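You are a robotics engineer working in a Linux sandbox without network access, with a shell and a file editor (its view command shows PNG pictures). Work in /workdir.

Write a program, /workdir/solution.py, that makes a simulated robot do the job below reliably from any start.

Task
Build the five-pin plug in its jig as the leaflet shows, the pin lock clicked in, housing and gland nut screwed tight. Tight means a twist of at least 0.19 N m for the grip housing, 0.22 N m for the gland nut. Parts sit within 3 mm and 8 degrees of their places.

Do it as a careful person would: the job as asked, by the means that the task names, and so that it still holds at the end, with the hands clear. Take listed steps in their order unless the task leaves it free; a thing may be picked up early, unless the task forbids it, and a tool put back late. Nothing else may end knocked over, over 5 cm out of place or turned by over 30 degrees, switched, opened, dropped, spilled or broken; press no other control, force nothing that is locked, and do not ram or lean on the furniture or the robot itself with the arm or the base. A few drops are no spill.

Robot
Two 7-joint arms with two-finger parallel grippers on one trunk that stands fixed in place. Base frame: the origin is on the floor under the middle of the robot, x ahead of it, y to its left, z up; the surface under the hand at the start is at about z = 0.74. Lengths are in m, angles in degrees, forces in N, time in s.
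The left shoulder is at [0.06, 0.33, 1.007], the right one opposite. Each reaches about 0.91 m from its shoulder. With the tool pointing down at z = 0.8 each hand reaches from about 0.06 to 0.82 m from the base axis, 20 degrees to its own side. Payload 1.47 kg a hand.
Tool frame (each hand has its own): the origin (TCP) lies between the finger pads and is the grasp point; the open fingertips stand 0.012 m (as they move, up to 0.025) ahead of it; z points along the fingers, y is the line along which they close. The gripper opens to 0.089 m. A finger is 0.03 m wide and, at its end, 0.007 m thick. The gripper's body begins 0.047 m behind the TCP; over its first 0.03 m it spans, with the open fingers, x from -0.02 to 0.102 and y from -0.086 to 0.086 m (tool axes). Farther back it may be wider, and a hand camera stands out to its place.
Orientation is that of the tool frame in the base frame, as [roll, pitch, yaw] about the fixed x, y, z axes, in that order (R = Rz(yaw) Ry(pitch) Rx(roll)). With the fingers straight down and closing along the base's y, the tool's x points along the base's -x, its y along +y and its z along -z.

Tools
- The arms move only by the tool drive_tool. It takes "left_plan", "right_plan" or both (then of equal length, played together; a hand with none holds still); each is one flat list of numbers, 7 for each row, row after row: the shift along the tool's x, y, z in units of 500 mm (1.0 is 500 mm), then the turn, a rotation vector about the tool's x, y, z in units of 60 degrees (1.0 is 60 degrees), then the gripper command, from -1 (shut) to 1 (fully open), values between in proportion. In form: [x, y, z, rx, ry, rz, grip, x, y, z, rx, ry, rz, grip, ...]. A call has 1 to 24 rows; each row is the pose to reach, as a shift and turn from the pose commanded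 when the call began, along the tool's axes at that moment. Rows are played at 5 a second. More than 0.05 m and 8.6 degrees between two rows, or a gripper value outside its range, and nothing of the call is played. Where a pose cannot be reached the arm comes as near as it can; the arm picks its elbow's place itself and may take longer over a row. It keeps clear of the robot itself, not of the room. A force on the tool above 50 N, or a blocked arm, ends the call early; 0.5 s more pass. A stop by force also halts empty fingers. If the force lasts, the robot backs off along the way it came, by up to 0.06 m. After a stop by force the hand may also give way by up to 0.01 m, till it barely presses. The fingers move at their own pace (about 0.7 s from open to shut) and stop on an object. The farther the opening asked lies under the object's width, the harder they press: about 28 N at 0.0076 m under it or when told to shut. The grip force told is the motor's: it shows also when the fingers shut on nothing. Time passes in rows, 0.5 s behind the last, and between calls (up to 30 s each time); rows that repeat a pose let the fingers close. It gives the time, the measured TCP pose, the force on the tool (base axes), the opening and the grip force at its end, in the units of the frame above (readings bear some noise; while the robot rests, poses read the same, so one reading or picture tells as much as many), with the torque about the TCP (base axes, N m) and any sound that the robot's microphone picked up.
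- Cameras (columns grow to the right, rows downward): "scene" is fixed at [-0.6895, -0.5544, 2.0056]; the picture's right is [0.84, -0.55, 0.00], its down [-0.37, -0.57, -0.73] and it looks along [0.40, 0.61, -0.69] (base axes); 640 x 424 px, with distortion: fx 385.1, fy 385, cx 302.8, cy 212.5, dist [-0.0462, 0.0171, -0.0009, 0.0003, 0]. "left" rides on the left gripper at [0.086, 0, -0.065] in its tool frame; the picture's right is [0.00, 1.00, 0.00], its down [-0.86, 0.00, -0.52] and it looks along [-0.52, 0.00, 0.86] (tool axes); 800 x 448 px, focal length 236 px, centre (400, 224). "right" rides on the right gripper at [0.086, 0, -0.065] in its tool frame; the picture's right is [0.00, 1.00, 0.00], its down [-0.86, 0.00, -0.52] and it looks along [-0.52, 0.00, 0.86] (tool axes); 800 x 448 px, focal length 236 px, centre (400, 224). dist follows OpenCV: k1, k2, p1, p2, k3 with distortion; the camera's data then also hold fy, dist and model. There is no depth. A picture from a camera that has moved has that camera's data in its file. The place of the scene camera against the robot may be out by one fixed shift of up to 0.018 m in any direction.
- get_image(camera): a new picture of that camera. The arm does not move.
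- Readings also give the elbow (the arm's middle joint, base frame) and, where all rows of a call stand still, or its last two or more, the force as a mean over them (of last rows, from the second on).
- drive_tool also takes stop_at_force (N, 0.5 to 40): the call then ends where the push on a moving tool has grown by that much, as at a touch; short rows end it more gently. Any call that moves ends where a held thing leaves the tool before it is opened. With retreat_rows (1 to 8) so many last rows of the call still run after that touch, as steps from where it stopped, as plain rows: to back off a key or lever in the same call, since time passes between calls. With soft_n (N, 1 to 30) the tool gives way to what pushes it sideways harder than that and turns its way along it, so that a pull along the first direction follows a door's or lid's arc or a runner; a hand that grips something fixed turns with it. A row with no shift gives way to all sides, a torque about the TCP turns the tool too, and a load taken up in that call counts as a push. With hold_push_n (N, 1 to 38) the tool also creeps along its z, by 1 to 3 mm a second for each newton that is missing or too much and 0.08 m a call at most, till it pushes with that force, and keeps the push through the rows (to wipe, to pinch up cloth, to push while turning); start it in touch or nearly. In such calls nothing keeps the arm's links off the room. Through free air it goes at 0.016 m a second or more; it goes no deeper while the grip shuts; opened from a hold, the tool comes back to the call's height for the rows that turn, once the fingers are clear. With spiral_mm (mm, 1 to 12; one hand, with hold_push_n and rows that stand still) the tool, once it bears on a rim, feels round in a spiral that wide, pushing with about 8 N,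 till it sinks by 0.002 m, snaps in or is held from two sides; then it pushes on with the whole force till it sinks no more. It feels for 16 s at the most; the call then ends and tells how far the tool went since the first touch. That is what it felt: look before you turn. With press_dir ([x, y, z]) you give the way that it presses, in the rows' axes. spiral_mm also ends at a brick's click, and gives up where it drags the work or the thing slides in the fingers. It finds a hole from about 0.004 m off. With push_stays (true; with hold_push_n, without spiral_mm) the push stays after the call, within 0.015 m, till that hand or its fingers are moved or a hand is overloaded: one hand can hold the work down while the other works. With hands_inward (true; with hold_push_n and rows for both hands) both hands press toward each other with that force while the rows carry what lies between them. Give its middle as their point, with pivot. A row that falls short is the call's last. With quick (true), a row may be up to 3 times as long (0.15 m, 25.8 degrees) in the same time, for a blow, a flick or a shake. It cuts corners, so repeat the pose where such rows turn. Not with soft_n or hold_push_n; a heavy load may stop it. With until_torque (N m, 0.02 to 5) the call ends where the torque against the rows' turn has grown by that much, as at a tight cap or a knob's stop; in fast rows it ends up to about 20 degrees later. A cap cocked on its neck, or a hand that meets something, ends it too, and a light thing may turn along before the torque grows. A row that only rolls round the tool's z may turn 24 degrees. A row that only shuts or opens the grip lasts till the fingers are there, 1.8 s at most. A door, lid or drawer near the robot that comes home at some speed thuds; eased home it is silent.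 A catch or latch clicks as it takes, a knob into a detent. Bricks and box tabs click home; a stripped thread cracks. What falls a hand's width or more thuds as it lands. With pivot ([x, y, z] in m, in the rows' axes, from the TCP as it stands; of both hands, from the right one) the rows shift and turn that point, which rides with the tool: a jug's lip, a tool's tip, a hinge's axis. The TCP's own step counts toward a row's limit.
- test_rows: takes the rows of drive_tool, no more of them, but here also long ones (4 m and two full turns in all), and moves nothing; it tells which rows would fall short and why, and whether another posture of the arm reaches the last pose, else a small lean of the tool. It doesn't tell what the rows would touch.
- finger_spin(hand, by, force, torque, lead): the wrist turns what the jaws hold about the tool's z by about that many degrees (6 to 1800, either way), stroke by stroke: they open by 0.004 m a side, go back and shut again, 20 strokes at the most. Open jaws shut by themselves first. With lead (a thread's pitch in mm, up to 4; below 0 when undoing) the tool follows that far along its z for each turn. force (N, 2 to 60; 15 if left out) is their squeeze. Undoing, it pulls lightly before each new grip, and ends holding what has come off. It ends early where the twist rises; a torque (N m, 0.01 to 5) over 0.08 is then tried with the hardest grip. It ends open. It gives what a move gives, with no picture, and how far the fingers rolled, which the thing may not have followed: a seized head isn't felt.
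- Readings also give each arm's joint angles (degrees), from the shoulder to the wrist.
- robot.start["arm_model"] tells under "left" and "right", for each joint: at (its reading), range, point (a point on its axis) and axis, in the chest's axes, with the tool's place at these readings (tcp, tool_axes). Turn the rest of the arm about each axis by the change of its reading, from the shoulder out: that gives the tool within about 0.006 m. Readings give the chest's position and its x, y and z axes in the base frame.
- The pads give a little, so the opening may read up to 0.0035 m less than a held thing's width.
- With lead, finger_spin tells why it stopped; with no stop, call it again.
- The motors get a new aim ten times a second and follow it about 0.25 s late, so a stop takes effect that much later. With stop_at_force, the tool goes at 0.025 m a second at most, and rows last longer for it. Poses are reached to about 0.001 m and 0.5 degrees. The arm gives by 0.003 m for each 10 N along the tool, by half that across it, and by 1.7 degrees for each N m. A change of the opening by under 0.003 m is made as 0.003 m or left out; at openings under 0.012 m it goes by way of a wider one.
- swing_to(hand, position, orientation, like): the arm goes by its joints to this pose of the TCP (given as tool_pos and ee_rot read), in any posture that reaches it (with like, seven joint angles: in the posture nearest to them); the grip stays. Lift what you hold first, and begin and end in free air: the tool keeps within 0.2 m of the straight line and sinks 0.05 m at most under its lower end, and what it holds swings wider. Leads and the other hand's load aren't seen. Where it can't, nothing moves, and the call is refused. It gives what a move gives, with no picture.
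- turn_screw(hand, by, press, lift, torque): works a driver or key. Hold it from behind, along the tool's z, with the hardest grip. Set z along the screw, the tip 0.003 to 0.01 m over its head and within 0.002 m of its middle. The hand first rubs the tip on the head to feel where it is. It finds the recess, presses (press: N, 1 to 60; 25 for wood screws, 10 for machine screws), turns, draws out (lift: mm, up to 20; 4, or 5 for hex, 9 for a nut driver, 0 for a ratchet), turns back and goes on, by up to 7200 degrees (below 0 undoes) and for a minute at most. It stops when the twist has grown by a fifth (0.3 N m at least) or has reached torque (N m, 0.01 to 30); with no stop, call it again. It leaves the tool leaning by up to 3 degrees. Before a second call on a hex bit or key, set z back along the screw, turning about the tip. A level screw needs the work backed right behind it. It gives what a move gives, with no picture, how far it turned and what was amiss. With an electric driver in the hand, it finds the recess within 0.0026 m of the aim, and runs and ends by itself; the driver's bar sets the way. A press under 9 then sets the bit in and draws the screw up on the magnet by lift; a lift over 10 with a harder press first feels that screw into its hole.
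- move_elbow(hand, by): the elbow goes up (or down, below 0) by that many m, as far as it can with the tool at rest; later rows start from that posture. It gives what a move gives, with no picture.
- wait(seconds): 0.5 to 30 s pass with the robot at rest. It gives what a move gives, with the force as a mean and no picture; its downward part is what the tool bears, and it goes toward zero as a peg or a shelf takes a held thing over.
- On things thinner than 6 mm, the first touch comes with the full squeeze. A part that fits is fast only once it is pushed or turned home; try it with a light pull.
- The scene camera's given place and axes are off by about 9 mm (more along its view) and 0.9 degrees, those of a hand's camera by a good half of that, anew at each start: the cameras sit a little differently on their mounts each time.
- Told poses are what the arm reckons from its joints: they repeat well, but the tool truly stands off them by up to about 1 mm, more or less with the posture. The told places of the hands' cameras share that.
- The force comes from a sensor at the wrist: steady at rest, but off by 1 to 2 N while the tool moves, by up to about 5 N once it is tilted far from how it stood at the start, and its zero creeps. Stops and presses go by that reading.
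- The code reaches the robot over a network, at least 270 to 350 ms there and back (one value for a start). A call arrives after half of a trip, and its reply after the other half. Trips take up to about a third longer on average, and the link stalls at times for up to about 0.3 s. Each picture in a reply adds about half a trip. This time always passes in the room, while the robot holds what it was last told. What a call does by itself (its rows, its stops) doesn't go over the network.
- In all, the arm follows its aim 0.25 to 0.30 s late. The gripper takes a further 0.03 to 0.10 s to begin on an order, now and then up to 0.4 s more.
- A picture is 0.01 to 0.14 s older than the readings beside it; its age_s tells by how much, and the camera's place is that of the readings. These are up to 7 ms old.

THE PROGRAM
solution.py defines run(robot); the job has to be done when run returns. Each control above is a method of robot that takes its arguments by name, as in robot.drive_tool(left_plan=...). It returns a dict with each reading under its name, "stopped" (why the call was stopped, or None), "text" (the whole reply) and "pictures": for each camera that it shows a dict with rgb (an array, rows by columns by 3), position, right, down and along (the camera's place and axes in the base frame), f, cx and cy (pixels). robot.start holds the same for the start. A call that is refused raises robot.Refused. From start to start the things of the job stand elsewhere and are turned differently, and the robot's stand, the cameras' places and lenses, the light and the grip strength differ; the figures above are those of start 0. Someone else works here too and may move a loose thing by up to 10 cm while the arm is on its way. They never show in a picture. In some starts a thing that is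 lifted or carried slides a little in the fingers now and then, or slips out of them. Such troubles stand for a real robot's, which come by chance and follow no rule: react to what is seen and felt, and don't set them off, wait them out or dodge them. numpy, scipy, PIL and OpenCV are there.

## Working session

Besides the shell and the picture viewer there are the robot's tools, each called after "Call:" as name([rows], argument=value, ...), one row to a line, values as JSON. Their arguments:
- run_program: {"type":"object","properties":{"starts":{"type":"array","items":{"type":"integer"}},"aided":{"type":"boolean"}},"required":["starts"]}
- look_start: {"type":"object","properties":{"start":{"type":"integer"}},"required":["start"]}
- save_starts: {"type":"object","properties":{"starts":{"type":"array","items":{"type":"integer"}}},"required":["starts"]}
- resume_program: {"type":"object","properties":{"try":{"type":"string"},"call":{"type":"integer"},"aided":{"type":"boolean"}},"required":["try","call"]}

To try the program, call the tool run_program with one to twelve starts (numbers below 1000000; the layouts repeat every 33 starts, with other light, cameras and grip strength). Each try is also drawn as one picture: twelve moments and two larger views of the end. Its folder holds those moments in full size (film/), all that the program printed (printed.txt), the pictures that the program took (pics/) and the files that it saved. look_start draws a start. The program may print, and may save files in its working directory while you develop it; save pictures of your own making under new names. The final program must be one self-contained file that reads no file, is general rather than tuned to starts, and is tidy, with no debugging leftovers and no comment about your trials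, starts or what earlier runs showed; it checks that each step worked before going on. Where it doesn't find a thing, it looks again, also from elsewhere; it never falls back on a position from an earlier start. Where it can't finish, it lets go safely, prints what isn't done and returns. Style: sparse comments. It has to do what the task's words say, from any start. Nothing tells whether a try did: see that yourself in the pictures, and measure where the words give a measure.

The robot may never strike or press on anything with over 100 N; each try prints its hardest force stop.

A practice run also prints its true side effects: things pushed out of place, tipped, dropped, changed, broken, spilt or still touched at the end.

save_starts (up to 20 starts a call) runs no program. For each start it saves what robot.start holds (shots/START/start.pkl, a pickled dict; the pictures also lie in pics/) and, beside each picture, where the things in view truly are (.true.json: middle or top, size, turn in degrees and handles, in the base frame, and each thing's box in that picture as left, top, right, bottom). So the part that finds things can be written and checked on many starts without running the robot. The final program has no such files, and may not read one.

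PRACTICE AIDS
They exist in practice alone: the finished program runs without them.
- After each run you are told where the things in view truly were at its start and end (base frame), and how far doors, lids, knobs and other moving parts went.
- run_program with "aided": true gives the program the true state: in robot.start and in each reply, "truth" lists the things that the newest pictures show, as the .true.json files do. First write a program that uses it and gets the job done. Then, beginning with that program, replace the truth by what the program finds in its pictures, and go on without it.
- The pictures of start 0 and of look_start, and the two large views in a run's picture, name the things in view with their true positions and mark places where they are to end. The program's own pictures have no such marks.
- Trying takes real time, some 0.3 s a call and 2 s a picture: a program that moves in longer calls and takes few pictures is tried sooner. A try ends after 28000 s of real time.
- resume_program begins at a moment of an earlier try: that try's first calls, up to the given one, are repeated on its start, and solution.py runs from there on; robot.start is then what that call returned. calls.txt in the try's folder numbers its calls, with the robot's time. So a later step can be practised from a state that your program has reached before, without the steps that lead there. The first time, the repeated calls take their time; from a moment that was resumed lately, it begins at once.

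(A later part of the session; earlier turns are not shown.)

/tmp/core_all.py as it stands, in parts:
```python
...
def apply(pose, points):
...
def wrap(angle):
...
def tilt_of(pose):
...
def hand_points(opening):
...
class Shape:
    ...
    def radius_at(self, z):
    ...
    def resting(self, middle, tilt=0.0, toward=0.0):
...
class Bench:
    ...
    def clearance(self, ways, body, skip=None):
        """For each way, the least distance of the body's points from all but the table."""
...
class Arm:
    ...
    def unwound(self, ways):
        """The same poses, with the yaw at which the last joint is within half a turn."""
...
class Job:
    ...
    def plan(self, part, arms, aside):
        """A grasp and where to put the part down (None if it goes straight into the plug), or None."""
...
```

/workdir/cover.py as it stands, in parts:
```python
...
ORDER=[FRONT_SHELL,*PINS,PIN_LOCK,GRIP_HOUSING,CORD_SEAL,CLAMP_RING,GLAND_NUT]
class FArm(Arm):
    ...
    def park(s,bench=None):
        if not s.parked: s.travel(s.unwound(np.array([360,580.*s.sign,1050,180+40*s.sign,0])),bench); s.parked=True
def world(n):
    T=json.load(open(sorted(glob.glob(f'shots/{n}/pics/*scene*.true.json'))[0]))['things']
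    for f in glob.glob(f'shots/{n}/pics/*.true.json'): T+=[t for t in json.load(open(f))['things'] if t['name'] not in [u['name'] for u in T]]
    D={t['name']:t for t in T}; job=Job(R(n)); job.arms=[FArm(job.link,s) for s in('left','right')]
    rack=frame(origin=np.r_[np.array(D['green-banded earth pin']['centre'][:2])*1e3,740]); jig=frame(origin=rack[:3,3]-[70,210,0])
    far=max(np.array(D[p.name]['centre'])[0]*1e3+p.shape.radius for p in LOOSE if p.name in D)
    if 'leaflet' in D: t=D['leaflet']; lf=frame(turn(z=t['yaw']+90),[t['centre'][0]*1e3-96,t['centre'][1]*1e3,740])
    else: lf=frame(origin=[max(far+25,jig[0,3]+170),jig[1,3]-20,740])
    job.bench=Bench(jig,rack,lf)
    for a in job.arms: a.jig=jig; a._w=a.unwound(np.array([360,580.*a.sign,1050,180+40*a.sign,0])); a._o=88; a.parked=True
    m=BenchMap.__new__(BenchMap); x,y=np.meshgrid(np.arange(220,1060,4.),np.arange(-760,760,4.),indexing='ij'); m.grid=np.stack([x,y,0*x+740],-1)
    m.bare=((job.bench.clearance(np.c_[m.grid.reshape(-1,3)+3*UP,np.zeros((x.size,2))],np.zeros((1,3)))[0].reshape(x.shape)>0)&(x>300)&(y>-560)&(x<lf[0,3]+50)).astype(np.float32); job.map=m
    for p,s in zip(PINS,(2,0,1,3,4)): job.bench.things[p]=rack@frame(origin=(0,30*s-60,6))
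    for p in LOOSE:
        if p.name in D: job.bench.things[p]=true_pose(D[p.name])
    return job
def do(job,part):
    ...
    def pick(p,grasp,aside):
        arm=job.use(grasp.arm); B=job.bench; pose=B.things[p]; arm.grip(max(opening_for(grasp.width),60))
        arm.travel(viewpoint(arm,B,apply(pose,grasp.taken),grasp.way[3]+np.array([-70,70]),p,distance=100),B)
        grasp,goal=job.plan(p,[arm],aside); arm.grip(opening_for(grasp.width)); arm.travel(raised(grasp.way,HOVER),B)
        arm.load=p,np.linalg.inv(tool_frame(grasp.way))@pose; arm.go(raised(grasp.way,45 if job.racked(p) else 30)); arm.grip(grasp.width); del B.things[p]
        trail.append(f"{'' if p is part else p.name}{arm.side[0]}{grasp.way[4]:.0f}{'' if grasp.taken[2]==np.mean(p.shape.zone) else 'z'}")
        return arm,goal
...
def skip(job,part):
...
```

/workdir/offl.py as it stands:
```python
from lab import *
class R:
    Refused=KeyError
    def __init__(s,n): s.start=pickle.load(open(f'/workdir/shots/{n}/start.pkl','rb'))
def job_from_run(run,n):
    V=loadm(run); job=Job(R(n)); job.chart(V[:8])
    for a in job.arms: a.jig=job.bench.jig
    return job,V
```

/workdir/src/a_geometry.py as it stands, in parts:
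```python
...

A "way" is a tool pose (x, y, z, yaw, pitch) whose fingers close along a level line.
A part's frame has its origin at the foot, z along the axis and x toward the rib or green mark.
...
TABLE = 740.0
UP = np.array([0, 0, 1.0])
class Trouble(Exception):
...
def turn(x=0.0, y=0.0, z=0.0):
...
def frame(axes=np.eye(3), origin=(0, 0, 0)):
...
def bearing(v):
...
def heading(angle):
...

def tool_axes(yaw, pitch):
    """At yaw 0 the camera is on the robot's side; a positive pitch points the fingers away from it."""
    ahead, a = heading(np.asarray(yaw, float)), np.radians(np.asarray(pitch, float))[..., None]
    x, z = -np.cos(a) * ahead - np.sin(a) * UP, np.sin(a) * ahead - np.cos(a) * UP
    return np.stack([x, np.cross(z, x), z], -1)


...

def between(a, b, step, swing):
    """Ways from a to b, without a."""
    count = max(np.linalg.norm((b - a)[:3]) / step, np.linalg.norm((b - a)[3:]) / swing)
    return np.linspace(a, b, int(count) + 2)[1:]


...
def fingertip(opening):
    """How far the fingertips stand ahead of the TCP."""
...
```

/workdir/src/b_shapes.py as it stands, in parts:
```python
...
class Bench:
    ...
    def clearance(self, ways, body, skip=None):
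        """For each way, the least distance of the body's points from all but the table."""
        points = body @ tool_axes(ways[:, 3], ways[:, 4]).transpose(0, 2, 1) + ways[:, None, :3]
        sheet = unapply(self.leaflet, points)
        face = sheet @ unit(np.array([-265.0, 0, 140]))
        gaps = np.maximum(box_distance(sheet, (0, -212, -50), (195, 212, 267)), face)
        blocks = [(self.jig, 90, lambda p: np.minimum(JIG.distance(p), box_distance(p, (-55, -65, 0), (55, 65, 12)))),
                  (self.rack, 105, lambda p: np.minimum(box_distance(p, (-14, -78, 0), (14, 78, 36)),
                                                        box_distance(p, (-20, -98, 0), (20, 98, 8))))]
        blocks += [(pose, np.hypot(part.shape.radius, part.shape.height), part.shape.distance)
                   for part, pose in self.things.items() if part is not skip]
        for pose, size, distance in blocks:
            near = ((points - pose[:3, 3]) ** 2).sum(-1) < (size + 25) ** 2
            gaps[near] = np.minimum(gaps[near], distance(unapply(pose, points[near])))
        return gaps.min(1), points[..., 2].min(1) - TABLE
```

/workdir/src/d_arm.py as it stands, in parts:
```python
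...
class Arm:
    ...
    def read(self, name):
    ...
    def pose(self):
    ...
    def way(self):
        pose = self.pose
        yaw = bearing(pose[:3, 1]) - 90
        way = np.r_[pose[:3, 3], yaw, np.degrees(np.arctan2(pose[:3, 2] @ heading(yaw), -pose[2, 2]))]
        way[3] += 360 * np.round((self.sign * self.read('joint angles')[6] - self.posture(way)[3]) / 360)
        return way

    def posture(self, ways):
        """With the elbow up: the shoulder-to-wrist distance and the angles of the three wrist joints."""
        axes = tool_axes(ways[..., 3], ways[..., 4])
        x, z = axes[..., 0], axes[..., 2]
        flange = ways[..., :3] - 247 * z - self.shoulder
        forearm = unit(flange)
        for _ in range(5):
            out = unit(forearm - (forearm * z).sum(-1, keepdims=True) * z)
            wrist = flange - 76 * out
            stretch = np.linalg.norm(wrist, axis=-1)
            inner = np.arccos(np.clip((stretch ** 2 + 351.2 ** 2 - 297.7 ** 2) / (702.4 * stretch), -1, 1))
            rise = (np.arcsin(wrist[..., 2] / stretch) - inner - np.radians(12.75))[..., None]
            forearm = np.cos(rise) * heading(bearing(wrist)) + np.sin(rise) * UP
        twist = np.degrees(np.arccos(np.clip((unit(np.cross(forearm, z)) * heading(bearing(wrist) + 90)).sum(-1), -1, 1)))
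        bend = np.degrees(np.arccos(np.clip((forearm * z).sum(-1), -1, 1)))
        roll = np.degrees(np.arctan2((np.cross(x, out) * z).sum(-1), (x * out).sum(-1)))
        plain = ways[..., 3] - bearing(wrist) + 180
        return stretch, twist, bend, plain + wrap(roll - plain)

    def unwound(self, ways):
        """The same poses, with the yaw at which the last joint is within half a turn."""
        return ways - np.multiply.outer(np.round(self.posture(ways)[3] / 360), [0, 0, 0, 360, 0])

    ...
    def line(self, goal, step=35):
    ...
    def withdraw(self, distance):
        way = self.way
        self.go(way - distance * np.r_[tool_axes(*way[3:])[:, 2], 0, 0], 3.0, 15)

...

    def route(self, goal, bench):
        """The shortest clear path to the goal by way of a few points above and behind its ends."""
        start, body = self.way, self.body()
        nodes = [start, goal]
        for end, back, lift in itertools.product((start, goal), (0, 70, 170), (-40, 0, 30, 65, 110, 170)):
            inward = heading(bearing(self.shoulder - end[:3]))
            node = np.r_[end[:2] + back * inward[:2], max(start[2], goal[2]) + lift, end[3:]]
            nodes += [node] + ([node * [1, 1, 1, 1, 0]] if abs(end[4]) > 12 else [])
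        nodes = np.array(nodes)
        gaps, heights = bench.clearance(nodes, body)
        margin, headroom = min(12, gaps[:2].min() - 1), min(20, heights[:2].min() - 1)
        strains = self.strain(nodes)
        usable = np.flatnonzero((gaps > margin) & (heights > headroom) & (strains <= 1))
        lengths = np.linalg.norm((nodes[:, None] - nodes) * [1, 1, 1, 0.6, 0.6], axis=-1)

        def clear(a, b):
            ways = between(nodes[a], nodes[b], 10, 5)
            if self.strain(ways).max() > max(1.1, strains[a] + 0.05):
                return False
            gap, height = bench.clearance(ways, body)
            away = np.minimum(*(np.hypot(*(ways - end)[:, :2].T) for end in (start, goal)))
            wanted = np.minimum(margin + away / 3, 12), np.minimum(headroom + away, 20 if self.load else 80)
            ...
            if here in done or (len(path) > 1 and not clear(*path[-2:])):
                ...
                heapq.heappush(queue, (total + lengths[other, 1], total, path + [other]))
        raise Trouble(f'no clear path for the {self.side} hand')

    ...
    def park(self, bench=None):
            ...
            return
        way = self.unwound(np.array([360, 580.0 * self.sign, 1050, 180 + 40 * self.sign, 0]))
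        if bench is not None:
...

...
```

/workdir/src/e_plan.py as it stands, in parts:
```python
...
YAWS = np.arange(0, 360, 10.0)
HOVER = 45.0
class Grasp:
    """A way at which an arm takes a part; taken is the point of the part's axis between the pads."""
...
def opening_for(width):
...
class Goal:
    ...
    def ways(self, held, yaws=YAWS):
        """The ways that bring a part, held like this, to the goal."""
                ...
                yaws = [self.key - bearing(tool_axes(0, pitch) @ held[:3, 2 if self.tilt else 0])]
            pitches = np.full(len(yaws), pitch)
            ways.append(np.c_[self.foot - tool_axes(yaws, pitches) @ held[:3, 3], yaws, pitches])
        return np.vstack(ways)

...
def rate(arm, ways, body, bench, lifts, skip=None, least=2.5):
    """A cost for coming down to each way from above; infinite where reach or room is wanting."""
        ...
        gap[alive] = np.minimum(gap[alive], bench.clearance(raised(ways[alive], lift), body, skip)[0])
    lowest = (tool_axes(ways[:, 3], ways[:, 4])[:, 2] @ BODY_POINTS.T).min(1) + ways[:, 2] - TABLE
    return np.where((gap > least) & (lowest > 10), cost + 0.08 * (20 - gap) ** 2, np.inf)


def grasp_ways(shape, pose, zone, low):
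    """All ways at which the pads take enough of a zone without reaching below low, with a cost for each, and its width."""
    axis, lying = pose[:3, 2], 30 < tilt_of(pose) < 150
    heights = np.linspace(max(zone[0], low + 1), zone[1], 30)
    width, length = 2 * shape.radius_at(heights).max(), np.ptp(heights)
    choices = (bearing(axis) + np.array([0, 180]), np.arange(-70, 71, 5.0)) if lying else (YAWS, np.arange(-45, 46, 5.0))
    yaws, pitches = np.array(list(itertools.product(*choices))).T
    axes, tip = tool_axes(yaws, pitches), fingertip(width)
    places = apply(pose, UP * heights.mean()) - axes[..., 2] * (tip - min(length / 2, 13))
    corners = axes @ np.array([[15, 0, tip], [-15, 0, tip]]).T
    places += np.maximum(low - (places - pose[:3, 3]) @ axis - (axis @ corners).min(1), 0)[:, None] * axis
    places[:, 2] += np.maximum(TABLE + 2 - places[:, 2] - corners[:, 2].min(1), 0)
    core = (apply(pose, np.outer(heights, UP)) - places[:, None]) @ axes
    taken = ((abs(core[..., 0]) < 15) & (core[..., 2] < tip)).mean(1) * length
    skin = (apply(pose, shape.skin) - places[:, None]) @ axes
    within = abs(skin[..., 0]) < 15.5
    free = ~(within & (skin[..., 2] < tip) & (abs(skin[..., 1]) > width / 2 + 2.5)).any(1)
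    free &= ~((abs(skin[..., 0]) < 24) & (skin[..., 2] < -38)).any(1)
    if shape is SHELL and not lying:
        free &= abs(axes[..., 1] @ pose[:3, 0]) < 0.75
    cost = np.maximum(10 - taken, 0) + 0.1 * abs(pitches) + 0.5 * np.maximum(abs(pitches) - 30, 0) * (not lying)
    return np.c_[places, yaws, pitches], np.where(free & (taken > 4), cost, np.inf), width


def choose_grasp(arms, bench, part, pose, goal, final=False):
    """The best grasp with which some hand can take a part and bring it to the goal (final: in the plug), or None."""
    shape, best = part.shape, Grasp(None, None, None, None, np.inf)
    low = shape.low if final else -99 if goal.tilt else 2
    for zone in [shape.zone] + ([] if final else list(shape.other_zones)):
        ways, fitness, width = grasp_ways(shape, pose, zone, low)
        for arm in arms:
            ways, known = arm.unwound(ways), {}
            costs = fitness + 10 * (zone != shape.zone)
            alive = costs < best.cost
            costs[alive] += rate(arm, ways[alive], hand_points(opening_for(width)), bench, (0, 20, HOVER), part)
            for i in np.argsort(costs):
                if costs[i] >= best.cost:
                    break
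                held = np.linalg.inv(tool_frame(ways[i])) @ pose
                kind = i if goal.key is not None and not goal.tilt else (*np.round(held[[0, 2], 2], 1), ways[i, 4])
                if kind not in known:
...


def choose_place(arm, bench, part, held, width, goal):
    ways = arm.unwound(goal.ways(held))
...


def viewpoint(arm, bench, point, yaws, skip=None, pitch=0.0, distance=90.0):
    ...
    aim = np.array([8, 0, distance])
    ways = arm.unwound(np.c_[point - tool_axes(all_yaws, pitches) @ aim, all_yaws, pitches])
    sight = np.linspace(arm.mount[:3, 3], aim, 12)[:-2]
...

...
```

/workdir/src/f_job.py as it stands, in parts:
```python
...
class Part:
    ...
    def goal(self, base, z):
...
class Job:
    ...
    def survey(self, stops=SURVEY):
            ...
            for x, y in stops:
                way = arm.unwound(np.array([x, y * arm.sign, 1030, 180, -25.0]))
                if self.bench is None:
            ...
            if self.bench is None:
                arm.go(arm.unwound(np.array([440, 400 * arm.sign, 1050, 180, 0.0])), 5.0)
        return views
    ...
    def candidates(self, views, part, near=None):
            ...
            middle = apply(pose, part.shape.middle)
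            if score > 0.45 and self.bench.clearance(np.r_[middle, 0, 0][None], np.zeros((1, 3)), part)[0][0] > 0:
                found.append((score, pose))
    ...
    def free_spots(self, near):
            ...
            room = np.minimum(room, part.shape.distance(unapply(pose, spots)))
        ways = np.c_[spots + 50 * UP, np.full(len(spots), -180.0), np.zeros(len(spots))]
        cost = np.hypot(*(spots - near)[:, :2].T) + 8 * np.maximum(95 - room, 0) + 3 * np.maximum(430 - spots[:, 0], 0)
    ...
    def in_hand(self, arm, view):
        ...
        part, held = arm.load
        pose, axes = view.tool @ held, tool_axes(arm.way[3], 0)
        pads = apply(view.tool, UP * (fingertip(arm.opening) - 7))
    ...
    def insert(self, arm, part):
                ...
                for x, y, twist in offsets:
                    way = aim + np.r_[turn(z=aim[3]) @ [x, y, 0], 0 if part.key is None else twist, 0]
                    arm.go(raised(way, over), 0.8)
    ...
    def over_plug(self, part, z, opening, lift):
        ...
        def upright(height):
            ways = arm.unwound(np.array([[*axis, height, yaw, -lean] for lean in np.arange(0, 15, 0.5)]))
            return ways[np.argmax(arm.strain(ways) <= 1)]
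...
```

```bash
cd /workdir && cat > edit.py <<'E'
def sub(p,*pairs):
    s=open(p).read()
    for a,b in pairs:
        assert s.count(a)==1,(p,a,s.count(a))
        s=s.replace(a,b)
    open(p,'w').write(s)
def span(p,a,b,new):
    s=open(p).read(); assert s.count(a)==1,(a,s.count(a)); i=s.index(a); j=s.index(b,i) if b else len(s)
    open(p,'w').write(s[:i]+new+s[j:])
E
python - <<'E'
from edit import *
sub('src/a_geometry.py',('A "way" is a tool pose (x, y, z, yaw, pitch) whose fingers close along a level line.',
 'A "way" is a tool pose (x, y, z, yaw, pitch, roll); without roll the fingers close along a level line.'))
span('src/a_geometry.py',"def tool_axes(","def between(",'''def ways_at(points, yaw=0.0, pitch=0.0, roll=0.0):
    return np.stack(np.broadcast_arrays(*np.moveaxis(np.asarray(points, float), -1, 0), yaw, pitch, roll), -1)


def tool_axes(yaw, pitch=0.0, roll=0.0):
    """At yaw 0 the camera is on the robot's side and a positive pitch points the fingers away from it."""
    yaw, pitch, roll = np.broadcast_arrays(yaw, pitch, roll)
    ahead, a, b = heading(yaw), np.radians(pitch)[..., None], np.radians(roll)[..., None]
    up = np.cos(b) * UP - np.sin(b) * heading(yaw + 90)
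    x, z = -np.cos(a) * ahead - np.sin(a) * up, np.sin(a) * ahead - np.cos(a) * up
    return np.stack([x, np.cross(z, x), z], -1)


def axes_of(ways):
    return tool_axes(*np.moveaxis(ways[..., 3:], -1, 0))


def tool_frame(way):
    return frame(axes_of(way), way[:3])


def raised(ways, height):
    """Higher by that much, square to the line along which the fingers close."""
    return ways - height * ways_at(tool_axes(ways[..., 3], 0, ways[..., 5])[..., 2])


''')
sub('src/b_shapes.py',("tool_axes(ways[:, 3], ways[:, 4]).transpose","axes_of(ways).transpose"))
span('src/d_arm.py',"        yaw = bearing(pose[:3, 1]) - 90\n","        way[3] += 360",
"""        yaw, roll, pitch = Rotation.from_matrix(pose[:3, :3] @ tool_axes(0.0).T).as_euler('ZXY', degrees=True)
        way = ways_at(pose[:3, 3], yaw, -pitch, roll if abs(roll) > 2 else 0)
""")
sub('src/d_arm.py',("        axes = tool_axes(ways[..., 3], ways[..., 4])\n","        axes = axes_of(ways)\n"),
("ways - np.multiply.outer(np.round(self.posture(ways)[3] / 360), [0, 0, 0, 360, 0])","ways - ways_at((0, 0, 0), 360 * np.round(self.posture(ways)[3] / 360))"),
("way - distance * np.r_[tool_axes(*way[3:])[:, 2], 0, 0]","way - distance * ways_at(axes_of(way)[:, 2])"),
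("np.array([360, 580.0 * self.sign, 1050, 180 + 40 * self.sign, 0])","ways_at((360, 580 * self.sign, 1050), 180 + 40 * self.sign)"))
span('src/d_arm.py',"    def route(","        gaps, heights",'''    def waypoints(self, start, goal, many):
        """Poses above and behind the two ends; if many, also beside them."""
        nodes, top = [start, goal], max(start[2], goal[2])
        for end in (start, goal):
            heights = [top + lift for lift in (-40, 0, 30, 65, 110, 170)] + [end[2] + lift for lift in (15, 40, 80) if many]
            inward = bearing(self.shoulder - end[:3])
            moves = [(0, 0), (70, 0), (170, 0)] + list(itertools.product((60, 140), (-90, -50, 50, 90))) * many
            for z, (back, swing) in itertools.product(heights, moves):
                place = np.r_[end[:2], z] + back * heading(inward + swing)
                nodes += [ways_at(place, *end[3:])] + [ways_at(place, end[3])] * int(abs(end[4:]).max() > 12)
        return np.array(nodes)

    def route(self, goal, bench, many=False):
        """The shortest clear path to the goal by way of some waypoints."""
        start, body = self.way, self.body()
        nodes = self.waypoints(start, goal, many)
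''')
sub('src/d_arm.py',("[1, 1, 1, 0.6, 0.6]","[1, 1, 1, 0.6, 0.6, 0.6]"),
("        raise Trouble(f'no clear path","        if not many:\n            return self.route(goal, bench, True)\n        raise Trouble(f'no clear path"))
sub('src/e_plan.py',("""            pitches = np.full(len(yaws), pitch)
            ways.append(np.c_[self.foot - tool_axes(yaws, pitches) @ held[:3, 3], yaws, pitches])
""","""            ways.append(ways_at(self.foot - tool_axes(yaws, pitch) @ held[:3, 3], yaws, pitch))
"""),("(tool_axes(ways[:, 3], ways[:, 4])[:, 2] @","(axes_of(ways)[:, 2] @"),
("np.c_[point - tool_axes(all_yaws, pitches) @ aim, all_yaws, pitches]","ways_at(point - tool_axes(all_yaws, pitches) @ aim, all_yaws, pitches)"),
("""    choices = (bearing(axis) + np.array([0, 180]), np.arange(-70, 71, 5.0)) if lying else (YAWS, np.arange(-45, 46, 5.0))
    yaws, pitches = np.array(list(itertools.product(*choices))).T
    axes, tip = tool_axes(yaws, pitches), fingertip(width)
""","""    choices = YAWS, np.arange(-45, 46, 5), [0]
    if lying:
        choices = bearing(axis) + np.array([0, 180]), np.arange(-70, 71, 5), np.arange(-30, 31, 7.5)
    yaws, pitches, rolls = np.array(list(itertools.product(*choices))).T
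    axes, tip = tool_axes(yaws, pitches, rolls), fingertip(width)
"""),
("    corners = axes @ np.array([[15, 0, tip], [-15, 0, tip]]).T\n","    corners = axes @ (np.array(list(itertools.product((-1, 1), (-1, 1), [1]))) * [15, width / 2 + 14, tip]).T\n"),
("    places[:, 2] += np.maximum(TABLE + 2 - places[:, 2] - corners[:, 2].min(1), 0)\n",
 "    up = -tool_axes(yaws, 0, rolls)[..., 2]\n    places += up / up[:, 2:] * np.maximum(TABLE + 2 - places[:, 2] - corners[:, 2].min(1), 0)[:, None]\n"),
("0.1 * abs(pitches) + 0.5 * np.maximum","0.1 * abs(pitches) + 0.6 * abs(rolls) + 0.5 * np.maximum"),
("np.c_[places, yaws, pitches], np.where","ways_at(places, yaws, pitches, rolls), np.where"),
("(*np.round(held[[0, 2], 2], 1), ways[i, 4])","(*np.round(held[[0, 2], 2], 1), *ways[i, 4:])"))
sub('src/f_job.py',("np.array([x, y * arm.sign, 1030, 180, -25.0])","ways_at((x, y * arm.sign, 1030), 180, -25)"),
("np.array([440, 400 * arm.sign, 1050, 180, 0.0])","ways_at((440, 400 * arm.sign, 1050), 180)"),
("np.r_[middle, 0, 0][None]","ways_at([middle])"),
("np.c_[spots + 50 * UP, np.full(len(spots), -180.0), np.zeros(len(spots))]","ways_at(spots + 50 * UP, -180)"),
("tool_axes(arm.way[3], 0)","tool_axes(arm.way[3])"),
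("np.r_[turn(z=aim[3]) @ [x, y, 0], 0 if part.key is None else twist, 0]","ways_at(turn(z=aim[3]) @ [x, y, 0], 0 if part.key is None else twist)"),
("np.array([[*axis, height, yaw, -lean] for lean in np.arange(0, 15, 0.5)])","ways_at((*axis, height), yaw, -np.arange(0, 15, 0.5))"))
s=open('cover.py').read()
s=s.replace("np.array([360,580.*s.sign,1050,180+40*s.sign,0])","ways_at((360,580*s.sign,1050),180+40*s.sign)").replace("np.array([360,580.*a.sign,1050,180+40*a.sign,0])","ways_at((360,580*a.sign,1050),180+40*a.sign)")
s=s.replace("np.c_[m.grid.reshape(-1,3)+3*UP,np.zeros((x.size,2))]","ways_at(m.grid.reshape(-1,3)+3*UP)").replace("{grasp.way[4]:.0f}{","{grasp.way[4]:.0f}{'R%.0f'%grasp.way[5] if grasp.way[5] else ''}{")
open('cover.py','w').write(s)
E
python - <<'E'
from offl import *
w=np.array([600,20,800,-140,25,-15.]); R_=axes_of(w)
y,r,p=Rotation.from_matrix(R_@tool_axes(0.0).T).as_euler('ZXY',degrees=True); print(y,-p,r,raised(w,10))
E
(OMP_NUM_THREADS=1 python cover.py "[4,14,30,24,10]" > v/c0.txt 2>&1 &  OMP_NUM_THREADS=1 python cover.py "[15,17,21,29,3]" > v/c1.txt 2>&1; wait); cat v/c0.txt v/c1.txt
```

```text
-139.99999999999997 24.999999999999996 -14.999999999999996 [ 601.66   18.02  809.66 -140.     25.    -15.  ]
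4 19 []
14 25 []
30 21 ['grip housing  l-45R-8z>0 r0@0']
24 22 []
10 19 []
15 23 []
17 26 []
21 27 []
29 33 ['grip housing  r15R8>99 r30R-22>0 r0@0']
3 26 []
```

```bash
cd /workdir && cat > cover2.py <<'E'
from cover import *
rng=np.random.default_rng(int(sys.argv[1])); N=int(sys.argv[2]); bad=0
for it in range(N):
    n=int(rng.integers(33)); job=world(n); k=rng.choice([0,1,3,5,6,7,7,8,9,10]); part=ORDER[k]
    for p in ORDER[:k]: skip(job,p)
    if part not in job.bench.things: continue
    o=job.bench.things.pop(part); c=apply(o,part.shape.middle); drop=part.is_pin or rng.random()<0.6
    while True:
        if drop: f=rng.random(); spot=c*f+(1-f)*job.bench.jig[:3,3]+np.r_[rng.normal(0,50,2),0]; tilt=rng.choice(part.shape.rests)
        else: spot=c+heading(rng.uniform(0,360))*rng.uniform(40,100); tilt=part.shape.rests[0]
        pose=part.shape.resting(spot,tilt,rng.uniform(0,360))
        if job.bench.clearance(ways_at(apply(pose,part.shape.skin)),np.zeros((1,3)))[0].min()>0.5 and spot[0]<800: break
    job.bench.things[part]=pose; t=time.time()
    ok,tr=do(job,part); bad+=not ok
    if not ok or time.time()-t>15: print(n,part.name,'drop' if drop else 'move',np.round(spot[:2]),'jig',job.bench.jig[:2,3],tilt,round(bearing(pose[:3,2])),ok,tr,round(time.time()-t),flush=True)
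print('bad',bad,'of',N)
E
(OMP_NUM_THREADS=1 timeout 560 python cover2.py 1 130 > v/c0.txt 2>&1 &  OMP_NUM_THREADS=1 timeout 560 python cover2.py 2 130 > v/c1.txt 2>&1; wait); cat v/c0.txt v/c1.txt | cut -c1-210
```

```text
22 gland nut drop [ 501. -211.] jig [630.   0.] 180 137 True ['r30>90', 'r35>0', 'r0@0'] 15
12 pin lock drop [725. -15.] jig [630.   0.] 117.6 -142 False ['the pin lock cannot be reached'] 0
12 earth pin drop [669. 176.] jig [630.   0.] 86 90 False ['the earth pin cannot be reached'] 3
8 gland nut drop [ 580. -220.] jig [ 630. -100.] 180 138 True ['r30>90', 'r30>0', 'r0@0'] 19
12 pin lock drop [ 511. -146.] jig [630.   0.] 117.6 78 False ['gland nutr0>0', 'cord sealr5>0', 'the pin lock cannot be reached'] 9
26 pin lock drop [ 660. -153.] jig [630. -50.] 117.6 -171 False ['gland nutr-10>0', 'cord sealr0>0', 'gland nutr5>0', 'the pin lock cannot be reached'] 12
27 earth pin drop [560. 137.] jig [630. 100.] 86 76 False ['the earth pin cannot be reached'] 4
21 gland nut drop [463. -30.] jig [ 630. -100.] 180 4 True ['r35>90', 'r-55>0', 'r0@0'] 18
27 brass pin drop [665. 270.] jig [630. 100.] 86 99 False ['the brass pin cannot be reached'] 2
10 front shell drop [438.  -7.] jig [630.   0.] 180 174 True ['r30z>90', 'r-55>0', 'l0@0'] 16
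23 earth pin drop [643.  74.] jig [630.   0.] 86 178 False ['pin lockl-15>0', 'the earth pin cannot be reached'] 8
14 front shell drop [763. 168.] jig [630.   0.] 90 -78 False ['the front shell cannot be reached'] 3
18 gland nut drop [ 600. -191.] jig [630. 100.] 180 -29 True ['r35>90', 'l30>0', 'l0@0'] 16
18 pin lock drop [555. 175.] jig [630. 100.] 117.6 -142 False ['the pin lock cannot be reached'] 3
1 pin lock drop [682. -83.] jig [630.   0.] 117.6 -151 False ['the pin lock cannot be reached'] 0
bad 5 of 130
```

```bash
cd /workdir && python - <<'E'
from edit import *
span('src/e_plan.py',"def grasp_ways(","def choose_place(",'''def grasp_ways(shape, pose, zone, low):
    """The ways at which the pads take enough of a zone without reaching below low, with a cost for each, and its width."""
    axis, lying = pose[:3, 2], 30 < tilt_of(pose) < 150
    heights = np.linspace(max(zone[0], low + 1), zone[1], 30)
    width, length = 2 * shape.radius_at(heights).max(), np.ptp(heights)
    choices = YAWS, np.arange(-45, 46, 5), [0], [0]
    if lying:
        choices = bearing(axis) + np.array([0, 180]), np.arange(-70, 71, 5), (0, 8, -8, 16, -16, 25, -25), (0, 7, 14, -12)
    yaws, pitches, rolls, slides = np.array(list(itertools.product(*choices))).T
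    axes, up, tip = tool_axes(yaws, pitches, rolls), -tool_axes(yaws, 0, rolls)[..., 2], fingertip(width)
    places = apply(pose, np.outer(heights.mean() + slides, UP)) - axes[..., 2] * (tip - min(length / 2, 13))
    corners = axes @ (np.array(list(itertools.product((-1, 1), (-1, 1), [1]))) * [15, width / 2 + 14, tip]).T
    places += np.maximum(low - (places - pose[:3, 3]) @ axis - (axis @ corners).min(1), 0)[:, None] * axis
    places += up / up[:, 2:] * np.maximum(TABLE + 2 - places[:, 2] - corners[:, 2].min(1), 0)[:, None]
    core = (apply(pose, np.outer(heights, UP)) - places[:, None]) @ axes
    taken = ((abs(core[..., 0]) < 15) & (core[..., 2] < tip)).mean(1) * length
    x, y, z = np.moveaxis((apply(pose, shape.skin) - places[:, None]) @ axes, -1, 0)
    in_the_way = ((abs(x) < 16) & (z < tip + 1) & (abs(y) > width / 2 + 2.5)) | ((abs(x) < 24) & (z < -38))
    usable = (taken > 4) & ~in_the_way.any(1)
    if shape is SHELL and not lying:
        usable &= abs(axes[..., 1] @ pose[:3, 0]) < 0.75
    cost = np.maximum(10 - taken, 0) + 0.1 * abs(pitches) + 1.0 * abs(rolls) + 0.8 * abs(slides)
    cost += 0 if lying else 0.5 * np.maximum(abs(pitches) - 30, 0)
    order = [i for i in np.argsort(cost) if usable[i]]
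    return ways_at(places, yaws, pitches, rolls)[order], cost[order], width


def choose_grasp(arms, bench, part, pose, goal, final=False):
    """The best grasp with which some hand can take a part and bring it to the goal (final: in the plug), or None."""
    shape, best = part.shape, Grasp(None, None, None, None, np.inf)
    low = shape.low if final else -99 if goal.tilt else 2
    for zone in [shape.zone] + ([] if final else shape.other_zones):
        all_ways, fitness, width = grasp_ways(shape, pose, zone, low)
        fitness, known = fitness + 15 * (zone != shape.zone), {}
        for start, arm in itertools.product(range(0, len(fitness), 120), arms):
            if fitness[start] >= best.cost:
                break
            ways = arm.unwound(all_ways[start:start + 120])
            costs = fitness[start:start + 120] + rate(arm, ways, hand_points(opening_for(width)), bench, (0, 20, HOVER), part)
            for cost, way in sorted(zip(costs, ways), key=first):
                if cost >= best.cost:
                    break
                held = np.linalg.inv(tool_frame(way)) @ pose
                kind = arm, *np.round(held[[0, 2], 2], 1), *way[3 if goal.key is not None else 4:]
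                if kind not in known:
                    there, more = choose_place(arm, bench, part, held, width, goal)
                    known[kind] = more + (1.0 if final else 0.1) * abs(there[4])
                if cost + known[kind] < best.cost:
                    best = Grasp(arm, way, width, UP * np.mean(zone), cost + known[kind])
    return best if best.arm else None


''')
E
(OMP_NUM_THREADS=1 timeout 560 python cover2.py 1 130 > v/c0.txt 2>&1 &  OMP_NUM_THREADS=1 timeout 560 python cover2.py 2 130 > v/c1.txt 2>&1; wait); cat v/c0.txt v/c1.txt | cut -c1-210
```

```text
22 gland nut drop [ 501. -211.] jig [630.   0.] 180 137 True ['r30>90', 'r35>0', 'r0@0'] 19
12 pin lock drop [725. -15.] jig [630.   0.] 117.6 -142 False ['the pin lock cannot be reached'] 11
12 earth pin drop [669. 176.] jig [630.   0.] 86 90 False ['the earth pin cannot be reached'] 9
14 gland nut drop [539. -66.] jig [630.   0.] 180 95 True ['r35>90', 'r35>0', 'r0@0'] 15
8 gland nut drop [ 580. -220.] jig [ 630. -100.] 180 138 True ['r30>90', 'r30>0', 'r0@0'] 29
12 pin lock drop [ 511. -146.] jig [630.   0.] 117.6 78 False ['gland nutr0>0', 'cord sealr5>0', 'the pin lock cannot be reached'] 39
26 pin lock drop [ 660. -153.] jig [630. -50.] 117.6 -171 False ['gland nutr-10>0', 'cord sealr0>0', 'gland nutr5>0', 'the pin lock cannot be reached'] 48
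6 grip housing move [ 700. -156.] jig [680.  50.] 99.4 -15 True ['r0>99', 'l-65>0', 'l0@0'] 15
27 earth pin drop [560. 137.] jig [630. 100.] 86 76 False ['the earth pin cannot be reached'] 8
9 gland nut drop [774. -25.] jig [630. -50.] 180 155 True ['r35>90', 'r35>0', 'r0@0'] 17
10 grip housing move [ 785. -392.] jig [630.   0.] 99.4 37 True ['r15>99', 'r30R25>0', 'r0@0'] 17
10 grip housing move [ 796. -356.] jig [630.   0.] 99.4 19 True ['r15>99', 'r30R-25>0', 'r0@0'] 15
23 earth pin drop [643.  74.] jig [630.   0.] 86 178 False ['pin lockl-15>0', 'the earth pin cannot be reached'] 14
18 gland nut drop [ 600. -191.] jig [630. 100.] 180 -29 True ['r35>90', 'l30>0', 'l0@0'] 19
18 pin lock drop [555. 175.] jig [630. 100.] 117.6 -142 False ['the pin lock cannot be reached'] 14
30 gland nut drop [ 731. -189.] jig [680. -50.] 180 -178 True ['r35>90', 'r-55>0', 'r0@0'] 17
1 pin lock drop [682. -83.] jig [630.   0.] 117.6 -151 False ['the pin lock cannot be reached'] 10
30 gland nut drop [ 644. -274.] jig [680. -50.] 180 154 True ['r30>90', 'r35>0', 'r0@0'] 21
```

```bash
cd /workdir && cat > t8.py <<'E'
from cover import *
job=world(12)
for p in ORDER[:6]: skip(job,p)
for p in LOOSE[2:]: job.bench.things.pop(p,None)
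for d in (78,180,-142):
  pose=LOCK.resting([511,-146],117.6,d); job.bench.things[PIN_LOCK]=pose
  print(pose[:3,3],apply(pose,39*UP))
  for low in (2,-99):
    w,c,_=grasp_ways(LOCK,pose,LOCK.zone,low); print(low,len(w),sorted(set(np.round(w[:,4]*np.where(abs(wrap(w[:,3]-d))<90,1,-1)))))
  print(job.plan(PIN_LOCK,job.arms,False))
E
python t8.py
```

```text
[ 507.41 -162.9   763.41] [ 514.59 -129.1   745.34]
2 166 [np.float64(-70.0), np.float64(-65.0), np.float64(-60.0), np.float64(-55.0), np.float64(-50.0), np.float64(-45.0), np.float64(-40.0), np.float64(-35.0), np.float64(-30.0), np.float64(-25.0), np.float64(-20.0), np.float64(-15.0), np.float64(-10.0), np.float64(-5.0), np.float64(0.0), np.float64(5.0), np.float64(10.0), np.float64(15.0)]
-99 166 [np.float64(-70.0), np.float64(-65.0), np.float64(-60.0), np.float64(-55.0), np.float64(-50.0), np.float64(-45.0), np.float64(-40.0), np.float64(-35.0), np.float64(-30.0), np.float64(-25.0), np.float64(-20.0), np.float64(-15.0), np.float64(-10.0), np.float64(-5.0), np.float64(0.0), np.float64(5.0), np.float64(10.0), np.float64(15.0)]
None
[ 528.28 -146.    763.41] [ 493.72 -146.    745.34]
2 166 [np.float64(-70.0), np.float64(-65.0), np.float64(-60.0), np.float64(-55.0), np.float64(-50.0), np.float64(-45.0), np.float64(-40.0), np.float64(-35.0), np.float64(-30.0), np.float64(-25.0), np.float64(-20.0), np.float64(-15.0), np.float64(-10.0), np.float64(-5.0), np.float64(0.0), np.float64(5.0), np.float64(10.0), np.float64(15.0)]
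-99 166 [np.float64(-70.0), np.float64(-65.0), np.float64(-60.0), np.float64(-55.0), np.float64(-50.0), np.float64(-45.0), np.float64(-40.0), np.float64(-35.0), np.float64(-30.0), np.float64(-25.0), np.float64(-20.0), np.float64(-15.0), np.float64(-10.0), np.float64(-5.0), np.float64(0.0), np.float64(5.0), np.float64(10.0), np.float64(15.0)]
None
[ 524.62 -135.36  763.41] [ 497.38 -156.64  745.34]
2 166 [np.float64(-70.0), np.float64(-65.0), np.float64(-60.0), np.float64(-55.0), np.float64(-50.0), np.float64(-45.0), np.float64(-40.0), np.float64(-35.0), np.float64(-30.0), np.float64(-25.0), np.float64(-20.0), np.float64(-15.0), np.float64(-10.0), np.float64(-5.0), np.float64(0.0), np.float64(5.0), np.float64(10.0), np.float64(15.0)]
-99 166 [np.float64(-70.0), np.float64(-65.0), np.float64(-60.0), np.float64(-55.0), np.float64(-50.0), np.float64(-45.0), np.float64(-40.0), np.float64(-35.0), np.float64(-30.0), np.float64(-25.0), np.float64(-20.0), np.float64(-15.0), np.float64(-10.0), np.float64(-5.0), np.float64(0.0), np.float64(5.0), np.float64(10.0), np.float64(15.0)]
None
```

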